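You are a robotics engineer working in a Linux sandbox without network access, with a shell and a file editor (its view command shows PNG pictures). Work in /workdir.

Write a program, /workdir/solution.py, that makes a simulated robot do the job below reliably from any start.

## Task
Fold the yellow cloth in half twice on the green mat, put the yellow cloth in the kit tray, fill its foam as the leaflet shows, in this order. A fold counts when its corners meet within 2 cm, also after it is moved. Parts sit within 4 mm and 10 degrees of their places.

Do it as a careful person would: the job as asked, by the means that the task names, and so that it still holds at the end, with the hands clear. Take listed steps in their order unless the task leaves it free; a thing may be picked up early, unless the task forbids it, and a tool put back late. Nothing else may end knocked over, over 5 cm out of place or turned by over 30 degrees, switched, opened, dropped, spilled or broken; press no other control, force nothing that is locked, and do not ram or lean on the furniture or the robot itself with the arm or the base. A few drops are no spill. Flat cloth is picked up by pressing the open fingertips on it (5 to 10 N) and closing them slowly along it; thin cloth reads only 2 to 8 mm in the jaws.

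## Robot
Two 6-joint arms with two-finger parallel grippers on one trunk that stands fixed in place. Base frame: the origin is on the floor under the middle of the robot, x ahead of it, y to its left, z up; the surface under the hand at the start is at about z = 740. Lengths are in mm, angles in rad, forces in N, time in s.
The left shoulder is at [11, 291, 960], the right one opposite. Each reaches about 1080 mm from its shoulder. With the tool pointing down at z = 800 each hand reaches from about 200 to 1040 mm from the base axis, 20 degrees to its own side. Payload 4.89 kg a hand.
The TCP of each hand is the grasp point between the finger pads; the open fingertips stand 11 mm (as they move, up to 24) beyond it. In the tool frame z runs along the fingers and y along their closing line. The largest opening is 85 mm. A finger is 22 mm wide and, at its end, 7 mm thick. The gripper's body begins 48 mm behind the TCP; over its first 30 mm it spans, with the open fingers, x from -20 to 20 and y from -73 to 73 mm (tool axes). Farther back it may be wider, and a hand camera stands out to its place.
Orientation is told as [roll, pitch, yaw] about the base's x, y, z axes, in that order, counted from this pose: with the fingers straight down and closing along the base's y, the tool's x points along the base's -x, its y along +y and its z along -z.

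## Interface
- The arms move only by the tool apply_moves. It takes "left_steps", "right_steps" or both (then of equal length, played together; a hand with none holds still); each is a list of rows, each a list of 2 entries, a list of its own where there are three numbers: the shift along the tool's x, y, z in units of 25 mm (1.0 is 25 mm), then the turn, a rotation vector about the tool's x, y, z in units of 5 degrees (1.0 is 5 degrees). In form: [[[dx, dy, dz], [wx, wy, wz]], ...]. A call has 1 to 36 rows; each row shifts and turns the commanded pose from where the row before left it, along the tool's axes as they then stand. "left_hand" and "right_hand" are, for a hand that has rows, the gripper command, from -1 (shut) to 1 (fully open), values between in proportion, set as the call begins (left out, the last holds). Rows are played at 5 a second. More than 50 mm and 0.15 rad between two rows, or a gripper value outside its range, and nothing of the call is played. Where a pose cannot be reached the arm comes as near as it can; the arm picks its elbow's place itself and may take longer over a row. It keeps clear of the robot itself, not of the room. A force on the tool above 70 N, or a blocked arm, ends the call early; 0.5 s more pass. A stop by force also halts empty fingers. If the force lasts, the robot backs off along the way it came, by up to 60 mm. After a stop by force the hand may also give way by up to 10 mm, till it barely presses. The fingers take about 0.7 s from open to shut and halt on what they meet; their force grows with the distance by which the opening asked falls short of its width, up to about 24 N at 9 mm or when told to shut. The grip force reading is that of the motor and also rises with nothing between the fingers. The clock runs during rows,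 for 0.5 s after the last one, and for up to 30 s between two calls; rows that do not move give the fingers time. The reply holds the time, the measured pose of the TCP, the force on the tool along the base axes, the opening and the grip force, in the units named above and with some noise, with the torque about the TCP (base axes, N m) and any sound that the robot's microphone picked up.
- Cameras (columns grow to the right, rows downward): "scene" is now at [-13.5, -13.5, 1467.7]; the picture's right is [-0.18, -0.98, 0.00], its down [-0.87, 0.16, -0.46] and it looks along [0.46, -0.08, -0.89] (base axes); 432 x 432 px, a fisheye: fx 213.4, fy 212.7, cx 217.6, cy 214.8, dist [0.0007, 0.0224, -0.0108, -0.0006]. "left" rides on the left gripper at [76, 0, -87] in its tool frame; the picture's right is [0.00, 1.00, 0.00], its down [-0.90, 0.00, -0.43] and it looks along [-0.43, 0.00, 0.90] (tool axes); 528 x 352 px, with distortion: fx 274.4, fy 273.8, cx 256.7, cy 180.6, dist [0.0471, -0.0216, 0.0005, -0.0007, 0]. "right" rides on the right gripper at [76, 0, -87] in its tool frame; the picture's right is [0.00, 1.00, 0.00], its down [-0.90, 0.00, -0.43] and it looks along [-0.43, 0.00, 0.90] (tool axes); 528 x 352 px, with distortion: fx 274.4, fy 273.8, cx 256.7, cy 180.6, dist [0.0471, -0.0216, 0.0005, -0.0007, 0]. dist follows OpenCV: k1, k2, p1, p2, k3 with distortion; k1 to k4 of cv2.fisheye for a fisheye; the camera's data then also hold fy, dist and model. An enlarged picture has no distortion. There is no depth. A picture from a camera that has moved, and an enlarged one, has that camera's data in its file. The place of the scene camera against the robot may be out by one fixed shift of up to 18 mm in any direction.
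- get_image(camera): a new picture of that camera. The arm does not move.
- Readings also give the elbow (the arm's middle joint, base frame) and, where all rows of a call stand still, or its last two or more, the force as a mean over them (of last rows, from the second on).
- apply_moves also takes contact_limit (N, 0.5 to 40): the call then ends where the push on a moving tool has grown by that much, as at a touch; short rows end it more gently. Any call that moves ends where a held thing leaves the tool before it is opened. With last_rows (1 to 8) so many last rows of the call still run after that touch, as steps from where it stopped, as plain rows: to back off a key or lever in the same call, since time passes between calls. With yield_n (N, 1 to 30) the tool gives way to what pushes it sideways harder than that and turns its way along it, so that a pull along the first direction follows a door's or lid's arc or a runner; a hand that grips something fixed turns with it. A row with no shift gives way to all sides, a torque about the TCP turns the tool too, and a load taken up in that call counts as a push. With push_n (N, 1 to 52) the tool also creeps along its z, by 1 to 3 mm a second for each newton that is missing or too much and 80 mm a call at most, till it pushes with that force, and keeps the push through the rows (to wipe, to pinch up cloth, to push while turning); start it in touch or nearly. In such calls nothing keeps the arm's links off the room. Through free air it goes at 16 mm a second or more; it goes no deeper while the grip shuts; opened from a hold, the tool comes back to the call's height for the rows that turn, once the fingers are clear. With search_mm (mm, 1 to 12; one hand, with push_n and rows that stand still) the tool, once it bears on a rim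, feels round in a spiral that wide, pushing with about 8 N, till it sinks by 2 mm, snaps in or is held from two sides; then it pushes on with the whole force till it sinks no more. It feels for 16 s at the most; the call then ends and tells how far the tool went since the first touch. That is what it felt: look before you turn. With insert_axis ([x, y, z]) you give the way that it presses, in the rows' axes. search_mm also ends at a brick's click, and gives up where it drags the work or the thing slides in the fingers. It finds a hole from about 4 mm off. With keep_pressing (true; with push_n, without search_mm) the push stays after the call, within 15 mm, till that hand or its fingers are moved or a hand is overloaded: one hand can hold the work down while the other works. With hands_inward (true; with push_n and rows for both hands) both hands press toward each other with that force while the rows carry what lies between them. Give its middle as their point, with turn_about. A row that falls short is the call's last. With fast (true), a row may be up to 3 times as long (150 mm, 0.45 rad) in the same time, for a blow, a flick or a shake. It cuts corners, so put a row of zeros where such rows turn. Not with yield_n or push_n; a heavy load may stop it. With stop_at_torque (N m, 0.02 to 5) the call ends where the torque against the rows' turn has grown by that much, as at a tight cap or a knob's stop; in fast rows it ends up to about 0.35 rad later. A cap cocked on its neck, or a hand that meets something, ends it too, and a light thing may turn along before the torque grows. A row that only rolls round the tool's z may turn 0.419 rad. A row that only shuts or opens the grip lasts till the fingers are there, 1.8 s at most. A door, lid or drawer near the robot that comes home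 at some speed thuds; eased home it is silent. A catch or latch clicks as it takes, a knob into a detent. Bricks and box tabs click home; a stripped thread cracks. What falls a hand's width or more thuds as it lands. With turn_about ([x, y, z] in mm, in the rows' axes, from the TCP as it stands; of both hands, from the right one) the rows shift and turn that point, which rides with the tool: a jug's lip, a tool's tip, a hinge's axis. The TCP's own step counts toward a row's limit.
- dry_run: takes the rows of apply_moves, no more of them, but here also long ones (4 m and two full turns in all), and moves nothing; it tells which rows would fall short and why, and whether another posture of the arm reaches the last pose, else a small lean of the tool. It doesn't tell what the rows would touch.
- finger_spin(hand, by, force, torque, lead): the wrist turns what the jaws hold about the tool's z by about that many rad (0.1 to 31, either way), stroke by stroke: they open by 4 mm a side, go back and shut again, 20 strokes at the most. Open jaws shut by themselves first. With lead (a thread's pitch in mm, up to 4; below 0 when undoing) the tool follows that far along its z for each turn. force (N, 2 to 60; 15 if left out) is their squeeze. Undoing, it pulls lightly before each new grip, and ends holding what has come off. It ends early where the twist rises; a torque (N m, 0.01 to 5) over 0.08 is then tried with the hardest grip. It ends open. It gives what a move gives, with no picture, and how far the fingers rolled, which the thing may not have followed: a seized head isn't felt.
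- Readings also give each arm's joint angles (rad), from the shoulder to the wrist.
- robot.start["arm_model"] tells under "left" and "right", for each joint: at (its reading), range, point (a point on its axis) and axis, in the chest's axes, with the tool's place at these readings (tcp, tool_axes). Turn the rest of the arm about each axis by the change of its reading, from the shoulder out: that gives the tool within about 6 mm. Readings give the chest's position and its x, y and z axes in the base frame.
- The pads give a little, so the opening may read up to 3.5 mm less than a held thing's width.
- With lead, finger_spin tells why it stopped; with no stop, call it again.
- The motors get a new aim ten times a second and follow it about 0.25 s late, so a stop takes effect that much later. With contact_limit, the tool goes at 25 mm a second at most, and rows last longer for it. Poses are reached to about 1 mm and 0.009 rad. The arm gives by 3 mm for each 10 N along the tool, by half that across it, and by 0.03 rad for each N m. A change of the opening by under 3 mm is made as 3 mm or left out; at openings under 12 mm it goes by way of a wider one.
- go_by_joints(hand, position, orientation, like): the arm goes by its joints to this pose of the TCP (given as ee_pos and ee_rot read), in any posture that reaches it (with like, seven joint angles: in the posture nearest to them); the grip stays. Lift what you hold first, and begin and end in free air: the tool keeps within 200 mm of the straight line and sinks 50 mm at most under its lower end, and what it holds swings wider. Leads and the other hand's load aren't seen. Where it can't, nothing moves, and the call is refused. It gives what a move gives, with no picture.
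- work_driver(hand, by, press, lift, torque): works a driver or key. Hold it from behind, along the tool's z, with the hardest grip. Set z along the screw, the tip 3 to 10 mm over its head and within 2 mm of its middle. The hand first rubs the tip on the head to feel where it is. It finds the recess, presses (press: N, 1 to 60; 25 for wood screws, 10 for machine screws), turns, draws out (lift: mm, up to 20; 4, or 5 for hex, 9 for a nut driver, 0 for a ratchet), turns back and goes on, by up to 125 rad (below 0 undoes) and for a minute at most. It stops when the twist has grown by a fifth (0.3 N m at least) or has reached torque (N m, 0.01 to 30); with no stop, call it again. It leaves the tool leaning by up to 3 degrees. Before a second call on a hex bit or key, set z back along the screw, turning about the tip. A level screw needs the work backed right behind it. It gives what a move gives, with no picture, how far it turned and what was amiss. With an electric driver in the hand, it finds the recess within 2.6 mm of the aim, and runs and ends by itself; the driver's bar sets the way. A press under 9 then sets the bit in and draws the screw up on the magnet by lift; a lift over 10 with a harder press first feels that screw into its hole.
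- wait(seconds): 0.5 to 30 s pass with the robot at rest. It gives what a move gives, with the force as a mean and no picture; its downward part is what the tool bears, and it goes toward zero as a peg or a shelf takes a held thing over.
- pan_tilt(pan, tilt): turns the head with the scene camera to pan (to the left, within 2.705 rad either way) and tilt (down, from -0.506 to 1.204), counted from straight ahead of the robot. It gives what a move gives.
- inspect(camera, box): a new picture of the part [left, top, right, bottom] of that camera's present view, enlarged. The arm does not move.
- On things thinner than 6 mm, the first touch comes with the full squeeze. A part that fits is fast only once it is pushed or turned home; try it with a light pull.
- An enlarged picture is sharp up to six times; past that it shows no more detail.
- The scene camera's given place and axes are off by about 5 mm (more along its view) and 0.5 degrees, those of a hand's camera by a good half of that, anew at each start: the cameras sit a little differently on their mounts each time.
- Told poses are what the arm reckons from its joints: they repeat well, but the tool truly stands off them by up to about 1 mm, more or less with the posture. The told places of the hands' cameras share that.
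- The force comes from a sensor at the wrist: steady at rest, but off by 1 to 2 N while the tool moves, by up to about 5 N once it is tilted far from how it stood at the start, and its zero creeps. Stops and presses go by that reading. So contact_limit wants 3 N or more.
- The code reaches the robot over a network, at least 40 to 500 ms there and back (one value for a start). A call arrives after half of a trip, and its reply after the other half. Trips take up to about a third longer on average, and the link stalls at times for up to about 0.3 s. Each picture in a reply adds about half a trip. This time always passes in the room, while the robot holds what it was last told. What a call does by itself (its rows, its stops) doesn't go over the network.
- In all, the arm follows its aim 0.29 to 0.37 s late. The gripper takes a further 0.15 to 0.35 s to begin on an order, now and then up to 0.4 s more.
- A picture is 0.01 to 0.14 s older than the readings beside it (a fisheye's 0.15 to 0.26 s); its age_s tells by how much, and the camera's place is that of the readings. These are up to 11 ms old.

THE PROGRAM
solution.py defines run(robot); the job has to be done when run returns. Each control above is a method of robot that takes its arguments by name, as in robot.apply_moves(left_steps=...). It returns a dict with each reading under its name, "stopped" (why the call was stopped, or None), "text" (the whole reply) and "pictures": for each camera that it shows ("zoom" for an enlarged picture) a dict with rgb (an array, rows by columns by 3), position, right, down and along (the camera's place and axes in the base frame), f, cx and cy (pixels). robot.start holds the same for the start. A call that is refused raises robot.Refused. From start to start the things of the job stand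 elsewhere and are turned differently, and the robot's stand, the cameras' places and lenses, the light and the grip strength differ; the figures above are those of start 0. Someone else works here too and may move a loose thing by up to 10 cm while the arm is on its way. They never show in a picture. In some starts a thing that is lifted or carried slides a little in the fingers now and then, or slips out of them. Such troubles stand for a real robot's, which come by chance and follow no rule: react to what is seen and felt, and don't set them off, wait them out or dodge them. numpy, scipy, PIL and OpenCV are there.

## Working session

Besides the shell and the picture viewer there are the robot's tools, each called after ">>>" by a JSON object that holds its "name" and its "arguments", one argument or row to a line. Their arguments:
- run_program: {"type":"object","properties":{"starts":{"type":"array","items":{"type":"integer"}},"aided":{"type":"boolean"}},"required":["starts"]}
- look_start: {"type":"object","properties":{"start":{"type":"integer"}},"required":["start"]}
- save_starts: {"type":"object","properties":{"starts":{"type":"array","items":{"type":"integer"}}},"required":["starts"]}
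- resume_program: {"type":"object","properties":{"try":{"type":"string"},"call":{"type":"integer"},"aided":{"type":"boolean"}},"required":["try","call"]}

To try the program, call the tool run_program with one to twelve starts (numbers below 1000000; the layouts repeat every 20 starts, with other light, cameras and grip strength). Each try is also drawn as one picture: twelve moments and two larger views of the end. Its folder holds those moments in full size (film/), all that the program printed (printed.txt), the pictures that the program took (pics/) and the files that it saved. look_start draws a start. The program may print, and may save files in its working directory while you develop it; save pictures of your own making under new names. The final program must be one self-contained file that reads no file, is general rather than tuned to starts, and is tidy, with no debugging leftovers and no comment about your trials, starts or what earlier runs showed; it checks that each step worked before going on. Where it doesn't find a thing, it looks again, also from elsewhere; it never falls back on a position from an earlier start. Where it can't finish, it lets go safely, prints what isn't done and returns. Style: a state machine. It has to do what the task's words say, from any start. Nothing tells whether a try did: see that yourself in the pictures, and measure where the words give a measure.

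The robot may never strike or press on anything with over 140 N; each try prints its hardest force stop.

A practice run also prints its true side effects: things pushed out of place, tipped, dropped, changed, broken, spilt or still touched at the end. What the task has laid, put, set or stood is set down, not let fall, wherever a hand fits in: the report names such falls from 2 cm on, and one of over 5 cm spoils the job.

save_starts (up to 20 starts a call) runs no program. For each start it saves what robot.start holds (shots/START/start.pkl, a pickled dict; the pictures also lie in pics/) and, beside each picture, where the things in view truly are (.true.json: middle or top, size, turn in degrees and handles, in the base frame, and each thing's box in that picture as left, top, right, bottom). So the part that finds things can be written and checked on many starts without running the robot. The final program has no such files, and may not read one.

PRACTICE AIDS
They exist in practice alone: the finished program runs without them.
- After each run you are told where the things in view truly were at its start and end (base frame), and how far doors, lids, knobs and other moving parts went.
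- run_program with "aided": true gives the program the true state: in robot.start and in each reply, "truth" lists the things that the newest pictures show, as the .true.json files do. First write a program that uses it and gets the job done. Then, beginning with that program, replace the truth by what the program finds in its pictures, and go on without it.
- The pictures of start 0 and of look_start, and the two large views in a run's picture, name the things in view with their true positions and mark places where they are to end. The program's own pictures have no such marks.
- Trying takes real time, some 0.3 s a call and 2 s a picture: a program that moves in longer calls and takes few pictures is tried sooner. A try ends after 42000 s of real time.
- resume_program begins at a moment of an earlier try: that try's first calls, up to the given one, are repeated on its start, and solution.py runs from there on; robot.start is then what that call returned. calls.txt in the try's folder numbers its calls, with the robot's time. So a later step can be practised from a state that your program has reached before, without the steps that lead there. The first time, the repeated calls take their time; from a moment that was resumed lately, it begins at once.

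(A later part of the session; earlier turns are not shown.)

```bash
cd /workdir && cat src/40_cloth.py
```

```text
# ------------------------------------------------------------------- cloth

class Pair:
    """Both hands side by side on the cloth; its frame lies midway between them."""

    def __init__(self, left, right, splay=0.0, yaws=(-90.0, 90.0)):
        self.frame = Frame((left + right) / 2, bearing(left - right) - 90)
        self.half = norm(left - right) / 2
        self.splay = dict(zip(HANDS, np.broadcast_to(splay, 2)))
        self.yaws = dict(zip(HANDS, yaws))

    def poses(self, frame, height, lean=0.0):
        """The hands about a frame, at a height over the mat, the wrists leaned back."""
        poses = {}
        for hand in HANDS:
            axes = leaned(tool(frame.yaw + self.yaws[hand]), SIDE[hand] * frame.left, self.splay[hand])
            poses[hand] = at(frame.point(0, SIDE[hand] * self.half), MAT + height), leaned(axes, -frame.ahead, lean)
        return poses

    def toward(self, goal, share):
        """A frame part of the way from the pair's own to another one."""
        start = self.frame
        return Frame(start.origin + share * (goal.origin - start.origin), start.yaw + share * wrap(goal.yaw - start.yaw))

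    def carried(self, goal, heights, leans):
        """The path to another frame, with the heights and leans spread evenly along it."""
        return [self.poses(self.toward(goal, share), *(np.interp(share, np.linspace(0, 1, len(values)), values)
                                                       for values in (heights, leans))) for share in np.linspace(0, 1, 9)]


class Grip:
    """How a hand closes on cloth at a pose.

    Without a way inward both fingertips pinch the top layer up. With one, the inner fingertip pins
    the cloth there while the outer one comes along the mat and gathers all layers of the edge.
    """

    def __init__(self, pose, inward=(0.0, 0.0), thickness=0.0):
        self.tip, self.axes = pose
        self.inward, self.thickness = vec(*inward), thickness

    def pose(self, opening):
        lean = min(np.degrees(self.thickness / max(opening, 1)), 11)
        return self.tip - at(self.inward * max(opening, 5) / 2, drawn_back(opening)), leaned(self.axes, -self.inward, lean)


def edge_point(outline, frame, left=0.0):
    """Where the outline ends straight ahead of a frame, so far to the left."""
    local = frame.local(outline)
    near = local[np.abs(local[:, 1] - left) < 6]
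    if not len(near):
        raise StepFailed("the cloth has an odd shape")
    return frame.point(near[:, 0].max(), left)


def edge_direction(outline, corner, inward):
    """The way the outline runs from a corner, to the side that leads more inward."""
    start = np.roll(outline, -np.argmin(np.linalg.norm(outline - corner, axis=1)), 0)
    ways = [unit(side[np.argmax(np.linalg.norm(side - corner, axis=1) > 60)] - corner) for side in (start, start[::-1])]
    return max(ways, key=lambda way: way @ inward)


class Cloth:
    """Opening, folding and stowing the cloth."""

    PRESS = 3.0
    FLAP = 48.0         # a pleat this far from the hem falls open again by its weight
    BITE = 38.0         # of an edge is gathered into the jaws
    INSET = 13.0        # of such a grip from the side
    HELD = 0.8          # the jaws read more than this with cloth in them

    def __init__(self, arms, eyes, mat):
        self.arms, self.eyes, self.mat = arms, eyes, mat
        self.home = mat.moved(-40, -60)
        self.place = mat.origin
        self.outline = None
        self.unloaded = {}
        self.trail = mat.ahead      # the side that trailed when it was last laid, and so lies open

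    def look(self, distance=420.0, thickness=2.0):
        for _ in range(4):
            picture = self.eyes.look("left", at(self.place, MAT), distance)
            plan = Plan(picture, self.place, 260, MAT + thickness)
            outlines = plan.outlines(yellow(plan.rgb), 5000)
            if not outlines:
                self.place = self.eyes.survey(yellow, 5000)
                continue
            aim, self.place, self.outline = self.place, centroid(outlines[0]), outlines[0]
            if norm(self.place - aim) < 45:
                DEV("look", round(area(self.outline)), box(self.outline)[1].round(), box(self.outline)[0].yaw, TRUE())
                SAVE(plan, "look")
                return
        raise StepFailed("the cloth is not in full view")

    def check_hold(self, hands=HANDS):
        if not all(self.HELD < self.arms.width(hand) < 14 for hand in hands):
            raise StepFailed("the cloth is not in the fingers")

    def bear(self, grips, opening, next_opening):
        """Close the fingertips a little and even out their press on the cloth; tells how far off it is then."""
        def excess(hand):
            return self.arms.force(hand)[2] - self.unloaded[hand] - self.PRESS

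        moves = {}
        for hand, grip in grips.items():
            tip, axes = grip.pose(next_opening)
            moves[hand] = grip.pose(opening), (tip + excess(hand) / STIFFNESS * UP, axes)
        self.arms.nudge(moves, next_opening)
        return max(abs(excess(hand)) for hand in grips)

    def take(self, grips, opening, step=9):
        """Set the open fingertips on the cloth and close them step by step; tells which hands caught nothing."""
        poses = {hand: grip.pose(opening) for hand, grip in grips.items()}
        self.arms.travel({hand: (tip + 45 * UP, axes) for hand, (tip, axes) in poses.items()}, opening, MAT + 110)
        self.arms.rest(grips, 2)
        self.unloaded.update({hand: self.arms.force(hand)[2] for hand in grips})
        self.arms.follow([poses], speed=100)
        if not any(self.bear(grips, opening, opening) < 1 for _ in range(14)):
            raise StepFailed("the fingertips do not rest on the cloth")
        DEV("  pressed", {h: round(self.arms.tip(h)[2] - MAT + drawn_back(opening), 1) for h in grips})
        openings = [*np.linspace(opening, 14, round((opening - 14) / step) + 1), 0]
        for before, after in zip(openings, openings[1:]):
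            self.bear(grips, before, after)
        for _ in range(5):
            if min(map(self.arms.squeeze, grips)) < 15:
                self.arms.rest(grips, 2)
        DEV("  take", {h: (self.arms.width(h), self.arms.squeeze(h)) for h in grips}, TRUE())
        return [hand for hand in grips if self.arms.width(hand) < self.HELD]

    def pinch(self, poses, openings):
        """Pinch up the top layer; a hand that misses tries the next opening."""
        for opening in openings:
            poses = {hand: poses[hand] for hand in self.take({hand: Grip(pose) for hand, pose in poses.items()}, opening)}
            if not poses:
                return
        raise StepFailed("the fingers did not catch the cloth")

    def gather(self, pair, bite, thickness):
        """Take all layers of the edge that a pair of hands stands at."""
        poses = pair.poses(pair.frame.moved(bite), thickness / 2 + 3)
        self.take({hand: Grip(pose, pair.frame.ahead, thickness) for hand, pose in poses.items()}, bite + 5, 5)
        SHOT("shut")
        self.check_hold()

    def let_go(self, hands=HANDS):
        """Open the jaws at once, so that the pleat in them springs out, and leave upward."""
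        self.arms.rest(hands, 5, 70)
        self.arms.shift(hands, 50 * UP, speed=120)

    def set_down(self):
        """Lay whatever the fingers still hold on the mat, trailing, and let it go."""
        hands = [hand for hand in HANDS if self.HELD < self.arms.width(hand) < 14]
        if hands:
            middle = np.mean([self.arms.tip(hand) for hand in hands], 0)
            onward = 1 if middle[0] < self.home.origin[0] else -1
            self.arms.shift(HANDS, at(self.home.point(110 * onward, 0), MAT + 25) - middle, speed=120)
            self.place, self.trail = self.home.origin, -onward * self.home.ahead
        self.let_go()

    def corners(self, outward, fan=45.0):
        return [extreme(self.outline, heading(outward + turn)) for turn in (fan, -fan)]

    def draw_near(self):
        """Drag the cloth by its near end toward the robot, till both hands reach its far end."""
        way = unit(vec(200, 0) - self.place)
        near = self.outline[self.outline @ way > (self.outline @ way).max() - 70].mean(0) - 8 * way
        ends = list(zip(HANDS, self.corners(0)))
        pull = next((pull for pull in range(0, 250, 10)
                     if all(self.arms.body.reaches(hand, at(end + pull * way, MAT + 130), tool()) for hand, end in ends)), 250) + 40
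        self.pinch({"left": (at(near, MAT + 8), tool())}, (60, 70, 80))
        self.arms.follow([{"left": (at(near + run * way, MAT + 17), tool())} for run in (0, pull)], speed=140)
        self.let_go(["left"])
        self.place, self.trail = self.place + pull * way, -way

    def open_end(self):
        """The middle of the edge that trailed, facing outward, and that edge's length."""
        left, right = self.corners(box(self.outline, bearing(self.trail))[0].yaw)
        return Frame((left + right) / 2, bearing(left - right) - 90), norm(left - right)

    def lies_open(self):
        """Whether the cloth lies at its full width; the tuck at the end that was held falls out later."""
        end, length = self.open_end()
        ahead, left = end.local(self.outline).T
        if length < CLOTH - 8 or ahead.max() > 9 or ahead.min() > -0.8 * CLOTH:
            return False
        DEV("  widths", length, [round(np.ptp(left[np.abs(ahead + share * CLOTH) < 3])) for share in (0.1, 0.25, 0.5, 0.7)])
        return all(abs(np.ptp(left[np.abs(ahead + share * CLOTH) < 3]) - CLOTH) < 6 for share in (0.25, 0.5, 0.7))

    def lift_plans(self, corners):
        """Ways to take two corners and hang the cloth over the mat: (grips, pair, direction to lay it, path)."""
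        for ends, yaws in product(sorted((corners, corners[::-1]), key=lambda ends: -ends[0][1]),
                                  ((-90, 90), (90, 90), (-90, -90))):
            inward = unit(self.place - (ends[0] + ends[1]) / 2)
            sides = [edge_direction(self.outline, corner, inward) for corner in ends]
            spots = [corner + self.FLAP * side + self.INSET * left_of(side) * np.sign(left_of(side) @ (self.place - corner))
                     for corner, side in zip(ends, sides)]
            pair = Pair(*spots, np.interp(norm(spots[0] - spots[1]), (80, 180), (14, 0)), yaws)
            onward = -np.sign(pair.frame.ahead @ inward)
            grips = {hand: (at(spot, MAT + 4), leaned(tool(bearing(-onward * side) + pair.yaws[hand]),
                                                      SIDE[hand] * pair.frame.left, pair.splay[hand]))
                     for hand, spot, side in zip(HANDS, spots, sides)}
            start = {hand: (tip + 60 * UP, axes) for hand, (tip, axes) in grips.items()}
            pair.frame = pair.frame.moved(-40 * onward)
            path = pair.carried(self.home.moved(-150 * onward), (120, 215, 275, 290), (0, 0 if onward > 0 else 22))
            if self.arms.body.gap(start) > 2 * self.arms.LEAST_GAP and self.arms.can_follow(path, start, 10):
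                yield grips, pair, onward, path

    def shake_out(self, crosswise=False):
        """Lift the cloth by the ends of its fullest edge, let it hang taut and lay it down trailing."""
        yaw = box(self.outline, bearing(self.trail))[0].yaw
        edges = [self.corners(yaw + turn, 50) for turn in (0, 90, -90, 180)]
        if not crosswise:
            edges = edges[:1]
        else:
            edges.sort(key=lambda edge: abs(norm(np.subtract(*edge)) - CLOTH))
        plan = next((plan for edge in edges for plan in self.lift_plans(edge)), None)
        if plan is None:
            return self.draw_near()
        grips, pair, onward, path = plan
        DEV("  edges", [round(norm(np.subtract(*e))) for e in edges], [g[0] for g in grips.values()], pair.yaws)
        self.pinch(grips, (50, 56, 62))
        self.arms.follow(path)
        hang, lean = self.home.moved(-150 * onward), 0 if onward > 0 else 22
        pair.half, pair.splay = 145, dict.fromkeys(HANDS, 0)
        self.arms.follow([pair.poses(hang, 290, lean)], speed=20, contact_limit=3)
        pair.half = norm(self.arms.tip("left") - self.arms.tip("right")) / 2 - 1
        DEV("  gap", round(2 * pair.half + 2), onward, [self.arms.width(h) for h in HANDS], TRUE())
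        self.arms.follow([pair.poses(hang.moved(onward * run), height, lean if height > 180 else 0) for run, height in
                          ((-15, 255), (30, 212), (160, 75), (220, 24), (250, 10))], speed=150)
        self.arms.rest(HANDS, 4, 26)
        self.arms.follow([pair.poses(hang.moved(onward * run), height) for run, height in ((295, 16), (295, 60))], speed=90)
        self.place, self.trail = self.home.origin, -onward * self.home.ahead

    def spread(self):
        for _ in range(7):
            self.look()
            if self.lies_open():
                return
            try:
                self.shake_out()
            except HoldLost as e:
                DEV("LOST", e)
                self.set_down()
        raise StepFailed("the cloth does not lie open")

    def fold_once(self):
        """Lift the middle line till the halves hang together, and lay them down trailing."""
        middles = [self.open_end()[0].moved(-CLOTH / 2, 0, turn) for turn in (90, -90)]
        ends = [edge_point(self.outline, middle) - 12 * middle.ahead for middle in middles]
        pair = Pair(*sorted(ends, key=lambda end: -end[1]), yaws=(90, 90))
        goal = self.mat.moved(-22, max(30 - self.mat.origin[1], -110), -90)
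        self.pinch(pair.poses(pair.frame, 3), (39, 42, 45))
        self.arms.follow([pair.poses(pair.frame, 175, 10)], speed=120)
        self.arms.follow(pair.carried(goal.moved(135), (175, 150), (10, 30)), speed=150)
        self.arms.rest(HANDS, 3)
        DEV("  hangs", [self.arms.width(h) for h in HANDS], TRUE())
        self.check_hold()
        self.arms.follow([pair.poses(goal.moved(ahead), height, 30) for ahead, height in
                          ((135, 140), (95, 127), (55, 108), (20, 80), (-10, 45), (-30, 22), (-45, 10), (-70, 9))], speed=90)
        self.arms.rest(HANDS, 4, 16)
        self.arms.follow([pair.poses(goal.moved(ahead), height, 30) for ahead, height in ((-102, 31), (-115, 89))], speed=100)
        self.place, self.trail = goal.origin, goal.ahead
        self.look(thickness=3)

    def near_pair(self):
        """The hands at both corners of the folded cloth's near end."""
        frame = box(self.outline, self.mat.yaw + 180)[0]
        right, left = (frame.local(corner)[1] for corner in self.corners(frame.yaw, 60))
        return Pair(edge_point(self.outline, frame, left + self.INSET), edge_point(self.outline, frame, right - self.INSET), (4, 1))

    def left_behind(self, hand, edge):
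        """How much cloth still lies where a hand has just lifted the edge away."""
        spots = [[at(edge.point(ahead, left), MAT + 2) for ahead in range(-6, 20)] for left in range(-30, 30)]
        return yellow(sample(self.eyes.picture(hand), spots)[0]).sum()

    def corner_below(self, hand, end):
        """The corner on a hand's side of the end that lies on the mat, seen while the hand carries the other end."""
        plan = Plan(self.eyes.picture(hand), end.point(0, SIDE[hand] * CLOTH / 4), 55, MAT + 3, 0.5)
        SAVE(plan, "corner")
        for outline in plan.outlines(yellow(plan.rgb), 300):
            return extreme(outline, heading(end.yaw + 120 * SIDE[hand]))
        raise StepFailed("the cloth has moved during the fold")

    def fold_twice(self):
        """Lift the cloth by its near end, lay half of it going ahead and the other half coming back."""
        pair = self.near_pair()
        self.gather(pair, self.BITE, 3.4)
        end = Frame((self.mat.origin[0] - 100, pair.frame.origin[1]), self.mat.yaw)
        self.arms.follow([pair.poses(pair.frame.moved(48), 40, 5), pair.poses(end.moved(20), 200, 5),
                          pair.poses(end.moved(-40), 287, 5)], speed=120)
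        self.arms.rest(HANDS, 3)
        DEV("  hangs", [self.arms.width(h) for h in HANDS], TRUE())
        self.arms.follow([pair.poses(end.moved(ahead), height, 5) for ahead, height in
                          ((-40, 275), (10, 258), (65, 238), (130, 205), (185, 130), (180, 108), (148, 92))], speed=90)
        self.arms.rest(HANDS, 1)
        fold, hems = (self.corner_below(hand, end) for hand in HANDS)
        goal = Frame(hems, bearing(fold - hems) - 90).moved(0, pair.half + self.INSET)
        DEV("  goal", goal.yaw, end.local(hems), end.local(fold), TRUE())
        self.arms.follow([pair.poses(goal.moved(ahead), height, 5) for ahead, height in ((72, 47), (45, 28), (33, 24))], speed=90)
        DEV("  over", self.arms.tip("right"), TRUE())
        self.let_go()
        self.place, self.trail = goal.point(CLOTH / 4, 0), goal.ahead
        self.look(300, 6)

    def stow(self, bay, bite=50):
        """Take the folded cloth by the edge where its corners meet and lay it in the tray."""
        pair = self.near_pair()
        self.gather(pair, bite, 7.0)
        lift = pair.poses(pair.frame.moved(bite + 17), 45, 10)
        pair.frame, pair.splay = pair.frame.moved(120), {"left": 14, "right": -10}
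        self.arms.follow([lift, *pair.carried(bay.moved(95), (130, 170, 170), (10, 25))], speed=120)
        self.arms.rest(HANDS, 3)
        DEV("  hangs", [self.arms.width(h) for h in HANDS], self.arms.tip("right"), TRUE())
        self.arms.follow([pair.poses(bay.moved(ahead), height, lean) for ahead, height, lean in
                          ((80, 163 - bite, 25), (55, 140 - bite, 25), (20, 110 - bite, 15), (bite - 62, 30, 8), (bite - 80, 22, 5))], speed=70)
        DEV("  laid", [self.arms.force(h) for h in HANDS], TRUE())
        self.let_go()
        self.place, self.trail = bay.origin, bay.ahead
        self.look(300, 8)
```

```bash
cd /workdir && cat dev/wrap.py dev/x.py dev/j2.py dev/k5.py dev/short.sh dev/rows.py dev/env.py dev/fake.py dev/two.sh dev/last.sh dev/mont.py
```

```text
# ---- dev wrapper
import sys as _sys, os as _os, time as _time, pickle as _pickle, traceback as _tb
np.set_printoptions(precision=1,suppress=True,linewidth=200,legacy='1.25')
_LOG=None; _RES=None; SPY=None
def LOG(*a):
    print(*a,file=_LOG,flush=True)
def DEV(*a):
    a=[round(float(v),1) if isinstance(v,float) and abs(v)>1 else v for v in a]
    if SPY is None: return print(*a)
    print(SPY.n,*a,file=_RES,flush=True); LOG('##',*a)
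def TRUE():
    C=SPY.corners()
    return f"{C.astype(int).tolist()} top {SPY.truth['yellow cloth']['top_z']:.0f} sp {max(norm(p-q) for p in C for q in C):.0f}".replace(', ',',') if len(C) else ''
class Spy:
    def __init__(s,r):
        s._r=r; s.start=dict(r.start); s.Refused=r.Refused; s.n=0; s.t0=_time.time(); s.truth={}; s._t(r.start); s.hist=[]; s.time=0
        if 'arm_model' not in s.start or 'left_ee_pos' not in s.start:
            s.start=dict(s.wait(seconds=0.5)); s.start['arm_model']=_pickle.load(open('/workdir/shots/0/start.pkl','rb'))['arm_model']
    def _t(s,r):
        for t in r.get('truth') or []: s.truth[t['name']+('_top' if 'top' in t else '')]=t
    def corners(s):
        return np.array(s.truth['yellow cloth']['own_corners']) if 'yellow cloth' in s.truth else np.zeros((0,3))
    def __getattr__(s,name):
        def call(**kw):
            st=[f.name for f in _tb.extract_stack()[:-1] if f.name not in('play','follow','go','shift','rest','run','_run','<module>','call','_run_code','_run_module_as_main','main')][-3:]
            r=getattr(s._r,name)(**kw); s.n+=1; s._t(r); s.time=r.get('time',s.time)
            o={k:(len(v) if k.endswith('steps') else (round(v,2) if isinstance(v,float) else v)) for k,v in kw.items()}
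            line=f"{s.n} t={s.time} r={_time.time()-s.t0:.0f} {'>'.join(st)} {name if name!='apply_moves' else ''} {str(o).replace(chr(39),'')}"
            for h in HANDS:
                if h+'_steps' in kw and h+'_ee_pos' in r:
                    line+=f"\n     {h[0]} {r[h+'_ee_pos']} {np.degrees(r[h+'_ee_rot'])} F{r[h+'_contact_force']} w{r[h+'_width']} g{r[h+'_grasp_force']}"
            if r.get('stopped'): line+='\n     STOP '+r['stopped'][:160]
            for l in r['text'].split('\n'):
                if 'sound' in l or 'heard' in l or 'reach' in l or 'search' in l or name=='dry_run': line+='\n     '+l
            if name=='apply_moves' and r.get('truth') and len(s.corners()): line+="\n     C "+TRUE()
            LOG(line)
            for p in r.get('pictures',{}).values():
                _pickle.dump(dict(pic=p,truth=dict(s.truth),reading=s.hist[-1] if s.hist else None,where=st),open(f'p{s.n:03d}.pkl','wb'))
            if 'left_ee_pos' in r: s.hist=[{k:v for k,v in r.items() if k!='pictures'}]
            return r
        return call
def SAVE(plan,name,marks=()):
    if SPY is None: return
    o=np.clip(plan.rgb,0,255).astype(np.uint8).copy()
    for ms,col in((SPY.corners(),(255,0,0)),(marks,(0,0,255))):
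        for q in ms: cv2.circle(o,tuple(int(round(v)) for v in ((np.array(q[:2])-plan.origin)/plan.step)[::-1]),5,col,2)
    cv2.imwrite(f'o{SPY.n:03d}_{name}.png',o[::-1,::-1,::-1])
SHOTS=[]
def SHOT(name):
    for h in SHOTS:
        r=SPY.inspect(camera=h,box=[137,160,377,310]); cv2.imwrite(f'o{SPY.n:03d}_{name}.png',r['pictures']['zoom']['rgb'][::-1,::-1,::-1])
_run=run
def run(robot):
    global _LOG,_RES,SPY
    _LOG=open('log.txt','w'); _RES=open('res.txt','w'); SPY=Spy(robot); LOG(_os.getcwd())
    try: _run(SPY)
    except StepFailed as e: DEV('FAILED',e)
def RUN(): return int(_os.path.basename(_os.getcwd())[:3])
def zs(robot,h,name,box=[157,170,357,290]):
    r=robot.inspect(camera=h,box=box); cv2.imwrite(f'o{SPY.n:03d}_{name}.png',r['pictures']['zoom']['rgb'][::-1,::-1,::-1])
def snap(robot,p,name,half=35):
    q=project(robot.get_image(camera='scene')['pictures']['scene'],p)
    r=robot.inspect(camera='scene',box=[int(q[0]-half),int(q[1]-half*.7),int(q[0]+half),int(q[1]+half*.7)])
    cv2.imwrite(f'o{SPY.n:03d}_{name}.png',r['pictures']['zoom']['rgb'][...,::-1])
def setup(robot,src=None):
    import glob
    a=Arms(robot); a.reading=robot.wait(seconds=0.5); e=Eyes(robot,a); s=int(_os.getcwd().split('start')[-1])
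    f=sorted(glob.glob(f'/workdir/runs/*_start{s}/mount.pkl'))
    if f: e.mount=_pickle.load(open(f[-1],'rb'))
    robot.get_image(camera='scene'); bay=vec(*SPY.truth['kit tray_top']['top'][:2])
    c=Cloth(a,e,Frame(bay+[95,370],0)); c.place=vec(*SPY.truth['yellow cloth']['centre'][:2])
    return a,e,c,Frame(bay,0),s
def run(robot):
    arms=Arms(robot); eyes=Eyes(robot,arms); s=int(_os.getcwd().split('start')[-1])
    import glob
    if 'kit tray_top' not in SPY.truth: arms.travel(arms.PARK); robot.pan_tilt(pan=0,tilt=0.9); robot.get_image(camera='scene')
    bay=vec(*SPY.truth['kit tray_top']['top'][:2]); m=bay+[95,370]
    f=sorted(glob.glob(f'/workdir/runs/*_start{s}/mount.pkl'))
    if f: eyes.mount=_pickle.load(open(f[-1],'rb'))
    else: eyes.calibrate('left',m+vec(-90,-50)); _pickle.dump(eyes.mount,open('mount.pkl','wb'))
    c=Cloth(arms,eyes,Frame(m,0)); c.place=vec(*SPY.truth['yellow cloth']['centre'][:2])
    def apart(k): C=SPY.corners(); return max(sorted(norm(p-q) for q in C)[k] for p in C)
    c.spread(); c.fold_once(); DEV('FOLD1',apart(1))
    if apart(1)>24: return
    c.fold_twice(); DEV('FOLD2',apart(3))
    if apart(3)>28: return
    c.stow(Frame(bay,0),50 if s%2 else 62); DEV('STOW',apart(3))
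def run(robot):
    a,e,c,bay,s=setup(robot); SHOTS[:]=HANDS
    c.trail=vec(0,-1); c.look(thickness=3); c.fold_twice(); c.stow(bay)
#!/bin/bash
n=${1:-$(ls runs | tail -1 | cut -d_ -f1)}
for d in $(ls -d runs/${n}_* | sort -V); do echo "== ${d#runs/}"; grep -v "edges\|hangs\|laid\|over\|calibrate\| mat \|pressed" $d/res.txt | sed -e 's/\[\[.*//; s/\[array.*)\]//; s/left/l/g; s/right/r/g' | tr -d "'" | cut -c1-90 | tr -s ' ' | tr '\n' ';'; echo; done
import sys,glob,cv2,numpy as np,re
n,w=sys.argv[1],int(sys.argv[2]); sl=eval('slice('+sys.argv[3]+')') if len(sys.argv)>3 else slice(None); per=int(sys.argv[4]) if len(sys.argv)>4 else 1
only=sys.argv[5].split(',') if len(sys.argv)>5 else None
ds=sorted(glob.glob(f'runs/{n}_*'),key=lambda d:int(d.split('start')[-1])); ds=[d for d in ds if not only or d.split('start')[-1] in only]
R=[sorted(glob.glob(d+'/o*look.png'))[sl] for d in ds]; m=max(map(len,R))
W=np.zeros((-(-len(R)//per)*w,m*per*w,3),np.uint8)
for i,r in enumerate(R):
    for j,f in enumerate(r):
        im=cv2.imread(f); c=int(im.shape[0]*.1); im=cv2.resize(im[c:-c,c:-c],(w,w),interpolation=cv2.INTER_AREA)
        cv2.putText(im,f.split('start')[-1][:-9],(2,12),0,.45,(255,255,255),1); W[i//per*w:i//per*w+w,(i%per*m+j)*w:(i%per*m+j+1)*w]=im
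cv2.imwrite('view/m.png',W)
import glob,pickle,sys,os
for f in sorted(glob.glob('/workdir/src/*.py')): exec(compile(open(f).read(),f,'exec'))
np.set_printoptions(precision=2,suppress=True,linewidth=200)
def DEV(*a): print(*a)
def SAVE(*a,**k): pass
def TRUE(): return ''
def load(f): return pickle.load(open(f,'rb'))
def corr(pic,m): return Eyes.corrected(Eyes,pic,m)
def show(ims,cols=3,name='m'):
    ims=[np.clip(i,0,255).astype(np.uint8) for i in ims]; ims=[np.dstack([i]*3) if i.ndim==2 else i for i in ims]
    h=max(i.shape[0] for i in ims); w=max(i.shape[1] for i in ims); rows=-(-len(ims)//cols)
    W=np.zeros((rows*h,cols*w,3),np.uint8)
    for k,i in enumerate(ims): W[k//cols*h:k//cols*h+i.shape[0],k%cols*w:k%cols*w+i.shape[1]]=i
    cv2.imwrite(f'/workdir/view/{name}.png',W[...,::-1])
# kinematic stand-in for offline checks
class Fake:
    class Refused(Exception): pass
    def __init__(s,n=0):
        s.start=load(f'/workdir/shots/{n}/start.pkl'); s.r={k:v for k,v in s.start.items()}; s.r['stopped']=None; s.r['text']=''; s.body=Body(s.start); s.worst=1e9
    def apply_moves(s,**kw):
        r=dict(s.r); P={h:(np.array(r[h+'_ee_pos'],float),Rotation.from_euler('xyz',r[h+'_ee_rot']).as_matrix()@TOOL_DOWN) for h in HANDS}
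        n=max(len(kw.get(h+'_steps',[])) for h in HANDS); bad=set()
        for i in range(n):
            for h in HANDS:
                if h+'_steps' in kw:
                    d,w=map(np.array,kw[h+'_steps'][i]); assert norm(d)*25<=50 and np.radians(norm(w)*5)<=0.15,(d,w)
                    p,A=P[h]; P[h]=(p+A@d*25,A@Rotation.from_rotvec(w*5,degrees=True).as_matrix())
                    if not s.body.reaches(h,P[h][0]+TIP*P[h][1][:,2],P[h][1],0): bad.add(h); where=P[h][0]
        if bad:
            import traceback; print('   REACH',bad,where,[f.name+':'+str(f.lineno) for f in traceback.extract_stack()[-5:-2]])
        for h in HANDS:
            r[h+'_ee_pos']=P[h][0]; r[h+'_ee_rot']=Rotation.from_matrix(P[h][1]@TOOL_DOWN).as_euler('xyz')
            if h+'_hand' in kw: r[h+'_width']=max(3,(kw[h+'_hand']+1)/2*85)
            z=(P[h][0]+TIP*P[h][1][:,2])[2]+drawn_back(r[h+'_width']); r[h+'_contact_force']=[0,0,max(0,MAT+2.5-z)*3.3]
        s.r=r; return r
#!/bin/bash
n=$(ls runs | tail -1 | cut -d_ -f1); cat runs/${n}_*/res.txt | cut -c1-${2:-200}; grep -hi "reach\|STOP\|sound" runs/${n}_*/log.txt | cut -c1-160
f=$(ls runs/${n}_*/o*.png | grep -v "look\|corner"); python3 dev/mont.py $1 ${3:-$((1200/$1))} $(echo "$f" | sed -n '1~2p') $(echo "$f" | sed -n '2~2p') $(ls runs/${n}_*/o*look.png | tail -n +2)
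#!/bin/bash
# usage: last.sh cols width
n=$(ls runs | tail -1 | cut -d_ -f1)
for d in runs/${n}_*; do echo $d; cat $d/res.txt; grep -i "reach\|STOP\|sound" $d/log.txt | cut -c1-160; done
python3 dev/mont.py ${1:-4} ${2:-390} runs/${n}_*/o*.png
import sys,glob,os
from PIL import Image, ImageDraw
def mont(fs,out,cols=3,w=528):
    ims=[Image.open(f).convert('RGB') for f in fs]
    ims=[i.resize((w,int(i.height*w/i.width)),Image.LANCZOS) for i in ims]
    rows=[ims[i:i+cols] for i in range(0,len(ims),cols)]
    H=sum(max(i.height for i in r) for r in rows)
    W=Image.new('RGB',(w*cols,H)); y=0; k=0; d=ImageDraw.Draw(W)
    for r in rows:
        for j,i in enumerate(r):
            W.paste(i,(j*w,y)); d.text((j*w+3,y+3),'/'.join(fs[k].split('/')[1:]).replace('pics/',''),fill=(255,0,0)); k+=1
        y+=max(i.height for i in r)
    W.save(out)
if __name__=='__main__':
    cols=int(sys.argv[1]); w=int(sys.argv[2]); mont(sys.argv[3:],'view/m.png',cols,w)
```

```bash
cd /workdir && ls runs | tail -20; for s in 2 10 1 9; do echo == $s; tail -22 runs/080_start$s/res.txt | cut -c1-420; done
```

```text
078_start12
078_start2
078_start4
078_start6
078_start8
078_start9
079_start10
079_start11
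079_start12
079_start8
080_start0
080_start1
080_start10
080_start11
080_start12
080_start2
080_start4
080_start6
080_start8
080_start9
== 2
64   take {'left': (8.9, 9.0), 'right': (4.8, 3.1)} [[560,225,748],[607,-25,746],[744,35,746],[768,234,745]] top 783 sp 305
66   gap 243 -1.0 [2.9, 2.4] [[850,275,1023],[838,-7,1006],[836,-11,804],[847,272,807]] top 1046 sp 360
72 look 72679 [265. 297.] -1.0 [[592,276,757],[610,-10,747],[821,-18,753],[820,273,745]] top 761 sp 373
72   edges [293] [array([772. , 255.8, 748. ]), array([773.6,  -9.6, 748. ])] {'left': -90, 'right': 90}
80   pressed {'left': 1.4, 'right': 2.2}
90   take {'left': (3.1, 3.5), 'right': (4.8, 3.3)} [[593,278,754],[610,-10,747],[803,-19,753],[803,270,745]] top 764 sp 364
92   gap 275 1.0 [2.9, 3.1] [[539,255,799],[543,-26,815],[556,-26,1011],[539,265,1003]] top 1047 sp 352
98 look 74208 [259. 299.] 2.0 [[549,258,750],[564,-28,745],[769,-28,745],[760,264,745]] top 764 sp 361
98   edges [287] [array([596.8, 244.2, 748. ]), array([612.3, -22.5, 748. ])] {'left': -90, 'right': 90}
106   pressed {'left': 1.5, 'right': 1.9}
116   take {'left': (3.6, 5.9), 'right': (2.4, 23.8)} [[567,259,747],[580,-35,745],[768,-28,745],[760,264,745]] top 763 sp 350
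118   gap 271 -1.0 [3.1, 2.4] [[832,268,1003],[844,-27,1004],[845,-18,801],[826,272,814]] top 1044 sp 355
124 look 74500 [257. 302.] 1.6 [[611,268,745],[611,-27,748],[821,-19,749],[813,276,745]] top 761 sp 364
124   widths 295.1 [299, 298, 296, 298]
130   pressed {'left': 1.5, 'right': 2.0}
139   take {'left': (2.4, 23.5), 'right': (2.9, 11.3)} [[613,268,745],[611,-27,749],[804,-20,749],[799,275,745]] top 763 sp 356
142   hangs [2.4, 2.9] [[849,-71,761],[558,-71,761],[555,-68,766],[850,-72,766]] top 905 sp 295
148 look 44770 [302. 153.] 0.0 [[853,8,745],[557,6,751],[555,11,751],[850,6,745]] top 754 sp 298
148 FOLD1 5.4
155   pressed {'left': 2.6, 'right': 2.6}
167   take {'left': (0.7, 23.9), 'right': (4.3, 2.0)} [[853,8,745],[586,8,754],[587,15,757],[850,6,745]] top 761 sp 267
167 FAILED the cloth is not in the fingers
== 10
20   take {'left': (2.4, 32.3), 'right': (3.3, 11.9)} [[734,219,765],[683,152,745],[846,82,745],[877,238,747]] top 788 sp 212
22   gap 244 1.0 [2.4, 3.3] [[546,185,797],[522,-50,821],[552,-66,1022],[543,197,1006]] top 1048 sp 337
28 look 68387 [263. 289.] 6.3 [[550,188,745],[588,-87,745],[789,-68,751],[796,180,745]] top 770 sp 350
28   edges [280] [array([597.9, 177. , 748. ]), array([639.3, -75.6, 748. ])] {'left': -90, 'right': 90}
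35   pressed {'left': 1.9, 'right': 1.9}
45   take {'left': (2.9, 4.4), 'right': (2.4, 32.7)} [[555,191,746],[611,-87,745],[788,-65,745],[795,180,745]] top 772 sp 346
47   gap 275 -1.0 [2.9, 2.4] [[840,214,987],[843,-75,1006],[830,-65,800],[848,209,814]] top 1045 sp 343
53 look 72977 [256. 306.] 1.5 [[627,214,745],[613,-80,748],[823,-68,752],[801,215,755]] top 758 sp 350
53   edges [291] [array([752.4, 208.4, 748. ]), array([774.4, -60.4, 748. ])] {'left': -90, 'right': 90}
62   pressed {'left': 1.7, 'right': 1.9}
72   take {'left': (4.0, 3.3), 'right': (2.9, 3.3)} [[627,213,745],[611,-79,752],[805,-69,749],[777,213,755]] top 759 sp 336
74   gap 274 1.0 [2.4, 2.4] [[532,218,795],[534,-69,802],[542,-76,1004],[543,213,1006]] top 1046 sp 361
80 look 76332 [258. 306.] 0.23290838301181793 [[547,224,745],[546,-71,745],[762,-76,745],[759,217,745]] top 758 sp 369
80   widths 296.0 [300, 299, 297, 301]
86   pressed {'left': 1.7, 'right': 2.0}
95   take {'left': (2.9, 8.6), 'right': (2.9, 5.0)} [[562,224,745],[562,-74,745],[762,-76,745],[759,217,745]] top 762 sp 361
98   hangs [2.9, 2.9] [[853,-110,758],[561,-112,763],[554,-114,764],[844,-116,766]] top 905 sp 299
104 look 44908 [305. 152.] 0.21539665758609772 [[855,-33,745],[560,-32,752],[554,-30,756],[844,-28,756]] top 756 sp 301
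104 FOLD1 16.3
111   pressed {'left': 2.8, 'right': 2.4}
118   take {'left': (0.0, 26.9), 'right': (2.4, 32.9)} [[855,-33,745],[583,-27,756],[581,-24,769],[844,-28,756]] top 769 sp 275
118 FAILED the cloth is not in the fingers
== 1
84   pressed {'left': 2.0, 'right': 2.3}
94   take {'left': (2.4, 23.1), 'right': (4.1, 4.0)} [[624,267,745],[626,-19,750],[773,-27,745],[790,264,745]] top 760 sp 330
96   gap 275 1.0 [2.4, 2.4] [[554,251,801],[532,-27,816],[537,-22,991],[538,271,1003]] top 1047 sp 352
102 look 73710 [256. 307.] 1.0 [[551,254,745],[563,-32,745],[745,-23,745],[760,268,745]] top 758 sp 359
102   edges [292] [array([600.8, 244.2, 748. ]), array([617.2, -25.8, 748. ])] {'left': -90, 'right': 90}
108   pressed {'left': 2.0, 'right': 1.8}
118   take {'left': (2.4, 22.7), 'right': (2.7, 10.2)} [[556,254,745],[580,-33,745],[745,-23,745],[760,268,745]] top 760 sp 351
120   gap 278 -1.0 [2.4, 2.7] [[842,268,989],[840,-19,993],[824,-22,815],[832,267,813]] top 1045 sp 339
126 look 72269 [242. 308.] 0.0 [[627,270,746],[615,-13,750],[807,-25,745],[809,269,745]] top 755 sp 346
126   widths 294.0 [299, 299, 300, 303]
133   pressed {'left': 1.8, 'right': 1.7}
142   take {'left': (2.7, 8.1), 'right': (3.1, 2.7)} [[627,270,746],[615,-13,750],[789,-29,745],[795,268,745]] top 760 sp 340
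145   hangs [2.7, 2.7] [[850,-77,760],[568,-71,765],[556,-71,763],[852,-77,764]] top 905 sp 296
151 look 44880 [302. 153.] 0.21620947122573853 [[854,5,747],[566,15,753],[559,7,759],[852,5,749]] top 759 sp 295
151 FOLD1 12.2
159   pressed {'left': 3.3, 'right': 2.3}
171   take {'left': (6.1, 5.2), 'right': (9.9, 21.6)} [[854,5,747],[584,16,759],[581,10,766],[852,5,749]] top 766 sp 274
173   hangs [5.4, 9.9] [[592,111,745],[542,137,938],[580,11,1050],[586,19,759]] top 1050 sp 321
177   goal 3.6 [ -4. -68.] [-14.  92.] [[588,111,745],[737,125,748],[767,11,855],[623,10,745]] top 855 sp 233
178   over [652.5  24.8 768.8] [[589,112,745],[726,128,752],[647,19,789],[623,10,745]] top 789 sp 157
183 look 26579 [196. 185.] 6.4 [[589,116,745],[727,128,749],[623,26,750],[623,10,745]] top 784 sp 157
183 FOLD2 157.3
== 9
10   pressed {'left': 3.5, 'right': 5.7}
20   take {'left': (2.4, 28.5), 'right': (6.7, 9.2)} [[657,314,748],[582,284,745],[737,158,748],[790,328,750]] top 793 sp 213
22   gap 245 1.0 [2.4, 2.4] [[512,220,809],[474,-35,832],[518,-23,1020],[486,259,1004]] top 1047 sp 341
28 look 67346 [253. 297.] 7.9 [[506,218,746],[562,-62,744],[746,-35,746],[710,255,746]] top 775 sp 350
28   edges [282] [array([556.6, 214. , 748. ]), array([610.5, -43.4, 748. ])] {'left': -90, 'right': 90}
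38   pressed {'left': 1.9, 'right': 1.8}
43   take {'left': (2.4, 28.8), 'right': (2.4, 28.7)} [[511,219,746],[583,-62,744],[746,-36,745],[708,254,746]] top 773 sp 347
45   gap 274 -1.0 [2.4, 2.4] [[789,263,990],[790,-31,1004],[783,-17,802],[783,271,814]] top 1045 sp 357
51 look 72560 [255. 303.] 2.1 [[574,265,745],[562,-32,749],[772,-18,745],[758,276,745]] top 759 sp 365
51   widths 293.3 [299, 295, 296, 300]
57   pressed {'left': 1.8, 'right': 1.7}
66   take {'left': (2.4, 29.1), 'right': (4.3, 3.0)} [[574,265,745],[561,-31,751],[755,-21,745],[743,275,745]] top 760 sp 356
69   hangs [2.4, 2.4] [[800,-75,760],[508,-78,762],[503,-76,766],[797,-76,765]] top 905 sp 297
75 look 43909 [303. 152.] -0.39788818359375 [[803,6,745],[506,6,752],[502,10,752],[797,4,746]] top 754 sp 301
75 FOLD1 6.4
84   pressed {'left': 2.8, 'right': 2.5}
91   take {'left': (3.1, 28.7), 'right': (7.9, 18.4)} [[803,6,745],[535,11,755],[530,11,757],[797,4,746]] top 768 sp 273
93   hangs [1.9, 7.9] [[519,49,745],[573,165,899],[531,12,1041],[507,10,764]] top 1044 sp 299
97   goal -0.9240453527727084 [  0.5 -97. ] [ 3. 58.] [[539,51,745],[704,199,755],[719,11,848],[574,-18,749]] top 851 sp 253
98   over [608.7  -2.6 768.6] [[538,51,745],[683,186,748],[604,-11,780],[574,-18,749]] top 789 sp 231
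103 look 28146 [188. 202.] 12.6 [[536,51,745],[667,196,756],[601,-3,747],[575,-20,750]] top 793 sp 235
103 FOLD2 234.9
```

```bash
cd /workdir
for s in 8 11 12; do echo == $s; tail -12 runs/080_start$s/res.txt | cut -c1-220; done; ls runs/080_start8 runs/080_start8/film; python3 dev/rows.py 080 400 -3,None 1 8,11,12
```

```text
== 8
110   pressed {'left': 1.9, 'right': 2.1}
114   take {'left': (2.5, 30.8), 'right': (2.5, 30.3)} [[625,210,745],[586,-54,745],[781,-88,748],[794,208,745]] top 764 sp 336
117   hangs [2.5, 2.5] [[849,-115,759],[572,-109,767],[557,-111,765],[851,-115,764]] top 905 sp 294
123 look 44252 [302. 153.] 0.2170284241437912 [[851,-34,745],[574,-20,752],[556,-33,754],[852,-33,746]] top 755 sp 296
123 FOLD1 22.3
130   pressed {'left': 3.1, 'right': 2.6}
142   take {'left': (3.1, 6.9), 'right': (3.1, 30.8)} [[851,-34,745],[589,-21,751],[585,-31,774],[852,-33,746]] top 774 sp 268
144   hangs [3.1, 2.5] [[587,-5,747],[586,-22,1031],[584,-31,1054],[574,-19,761]] top 1054 sp 308
148   goal -3.1 [-11. -65.] [-3.  80.5] [[607,-14,749],[772,-22,839],[771,-31,862],[625,-26,753]] top 862 sp 200
149   over [648.  -14.5 767.6] [[606,-14,748],[648,-15,770],[645,-25,794],[625,-27,753]] top 794 sp 61
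154 look 22904 [160. 156.] 0.0 [[606,-14,748],[635,-15,753],[619,-25,757],[625,-27,753]] top 767 sp 29
154 FOLD2 29.4
== 11
138   pressed {'left': 1.8, 'right': 1.8}
147   take {'left': (2.4, 30.7), 'right': (2.8, 4.6)} [[607,271,745],[614,-14,749],[784,-38,754],[807,255,745]] top 760 sp 356
150   hangs [2.4, 2.8] [[854,-71,761],[567,-69,766],[559,-71,768],[852,-72,767]] top 907 sp 295
156 look 44542 [300. 154.] 0.6295985579490662 [[855,7,745],[566,13,753],[561,13,758],[853,7,747]] top 758 sp 294
156 FOLD1 7.1
163   pressed {'left': 3.0, 'right': 2.2}
175   take {'left': (4.4, 31.3), 'right': (2.8, 8.6)} [[855,7,745],[590,15,756],[589,24,759],[853,7,747]] top 764 sp 267
177   hangs [4.4, 2.8] [[591,29,750],[584,14,1040],[584,24,1043],[587,10,765]] top 1047 sp 293
181   goal 6.1 [  9.5 -80. ] [-6.5 69. ] [[613,22,745],[773,13,847],[773,22,850],[632,0,745]] top 853 sp 191
182   over [666.3  17.4 768.3] [[612,22,745],[666,10,778],[665,20,781],[632,-1,745]] top 785 sp 64
187 look 24046 [165. 159.] 0.0 [[612,22,745],[652,2,755],[640,9,758],[632,-1,745]] top 770 sp 46
187 FOLD2 45.8
== 12
148   take {'left': (4.4, 34.9), 'right': (4.1, 35.1)} [[805,6,745],[534,19,759],[532,18,765],[801,6,747]] top 765 sp 274
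150   hangs [4.4, 4.1] [[539,12,760],[535,20,1043],[534,18,1049],[538,7,766]] top 1049 sp 289
154   goal -2.3 [ -9. -69.] [-3.5 70.5] [[566,10,746],[722,19,848],[721,18,854],[582,3,745]] top 854 sp 189
155   over [599.5  22.6 768.3] [[566,10,746],[598,23,781],[597,22,787],[582,3,745]] top 787 sp 53
160 look 22477 [152. 158.] -0.45835113525390625 [[566,10,745],[570,18,758],[571,17,760],[582,3,745]] top 765 sp 23
160 FOLD2 23.3
167   pressed {'left': 4.8, 'right': 4.3}
179   take {'left': (6.5, 24.0), 'right': (7.7, 27.2)} [[623,10,749],[622,23,762],[620,21,769],[607,9,746]] top 776 sp 29
181   hangs [4.4, 6.5] [ 676.3 -251.8  911.6] [[673,-265,912],[671,-249,923],[666,-248,929],[588,-170,745]] top 940 sp 215
182   laid [array([ 0.8, -0.7, -0.7]), array([1. , 1.7, 1.2])] [[560,-266,767],[561,-250,778],[559,-249,785],[568,-165,745]] top 796 sp 104
187 look 22276 [166. 150.] 0.4696269929409027 [[525,-262,745],[531,-252,760],[528,-253,763],[568,-165,745]] top 784 sp 106
187 STOW 106.1
runs/080_start8:
calls.txt
film
film.png
log.txt
o003_look.png
o027_look.png
o051_look.png
o077_look.png
o102_look.png
o123_look.png
o147_corner.png
o148_corner.png
o154_look.png
p003.pkl
p027.pkl
p051.pkl
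p077.pkl
p102.pkl
p123.pkl
p147.pkl
p148.pkl
p154.pkl
pics
printed.txt
res.txt
solution.py

runs/080_start8/film:
00_0s.png
01_19s.png
02_42s.png
03_60s.png
04_81s.png
05_101s.png
06_135s.png
07_163s.png
08_198s.png
09_233s.png
10_275s.png
11_312s.png
```

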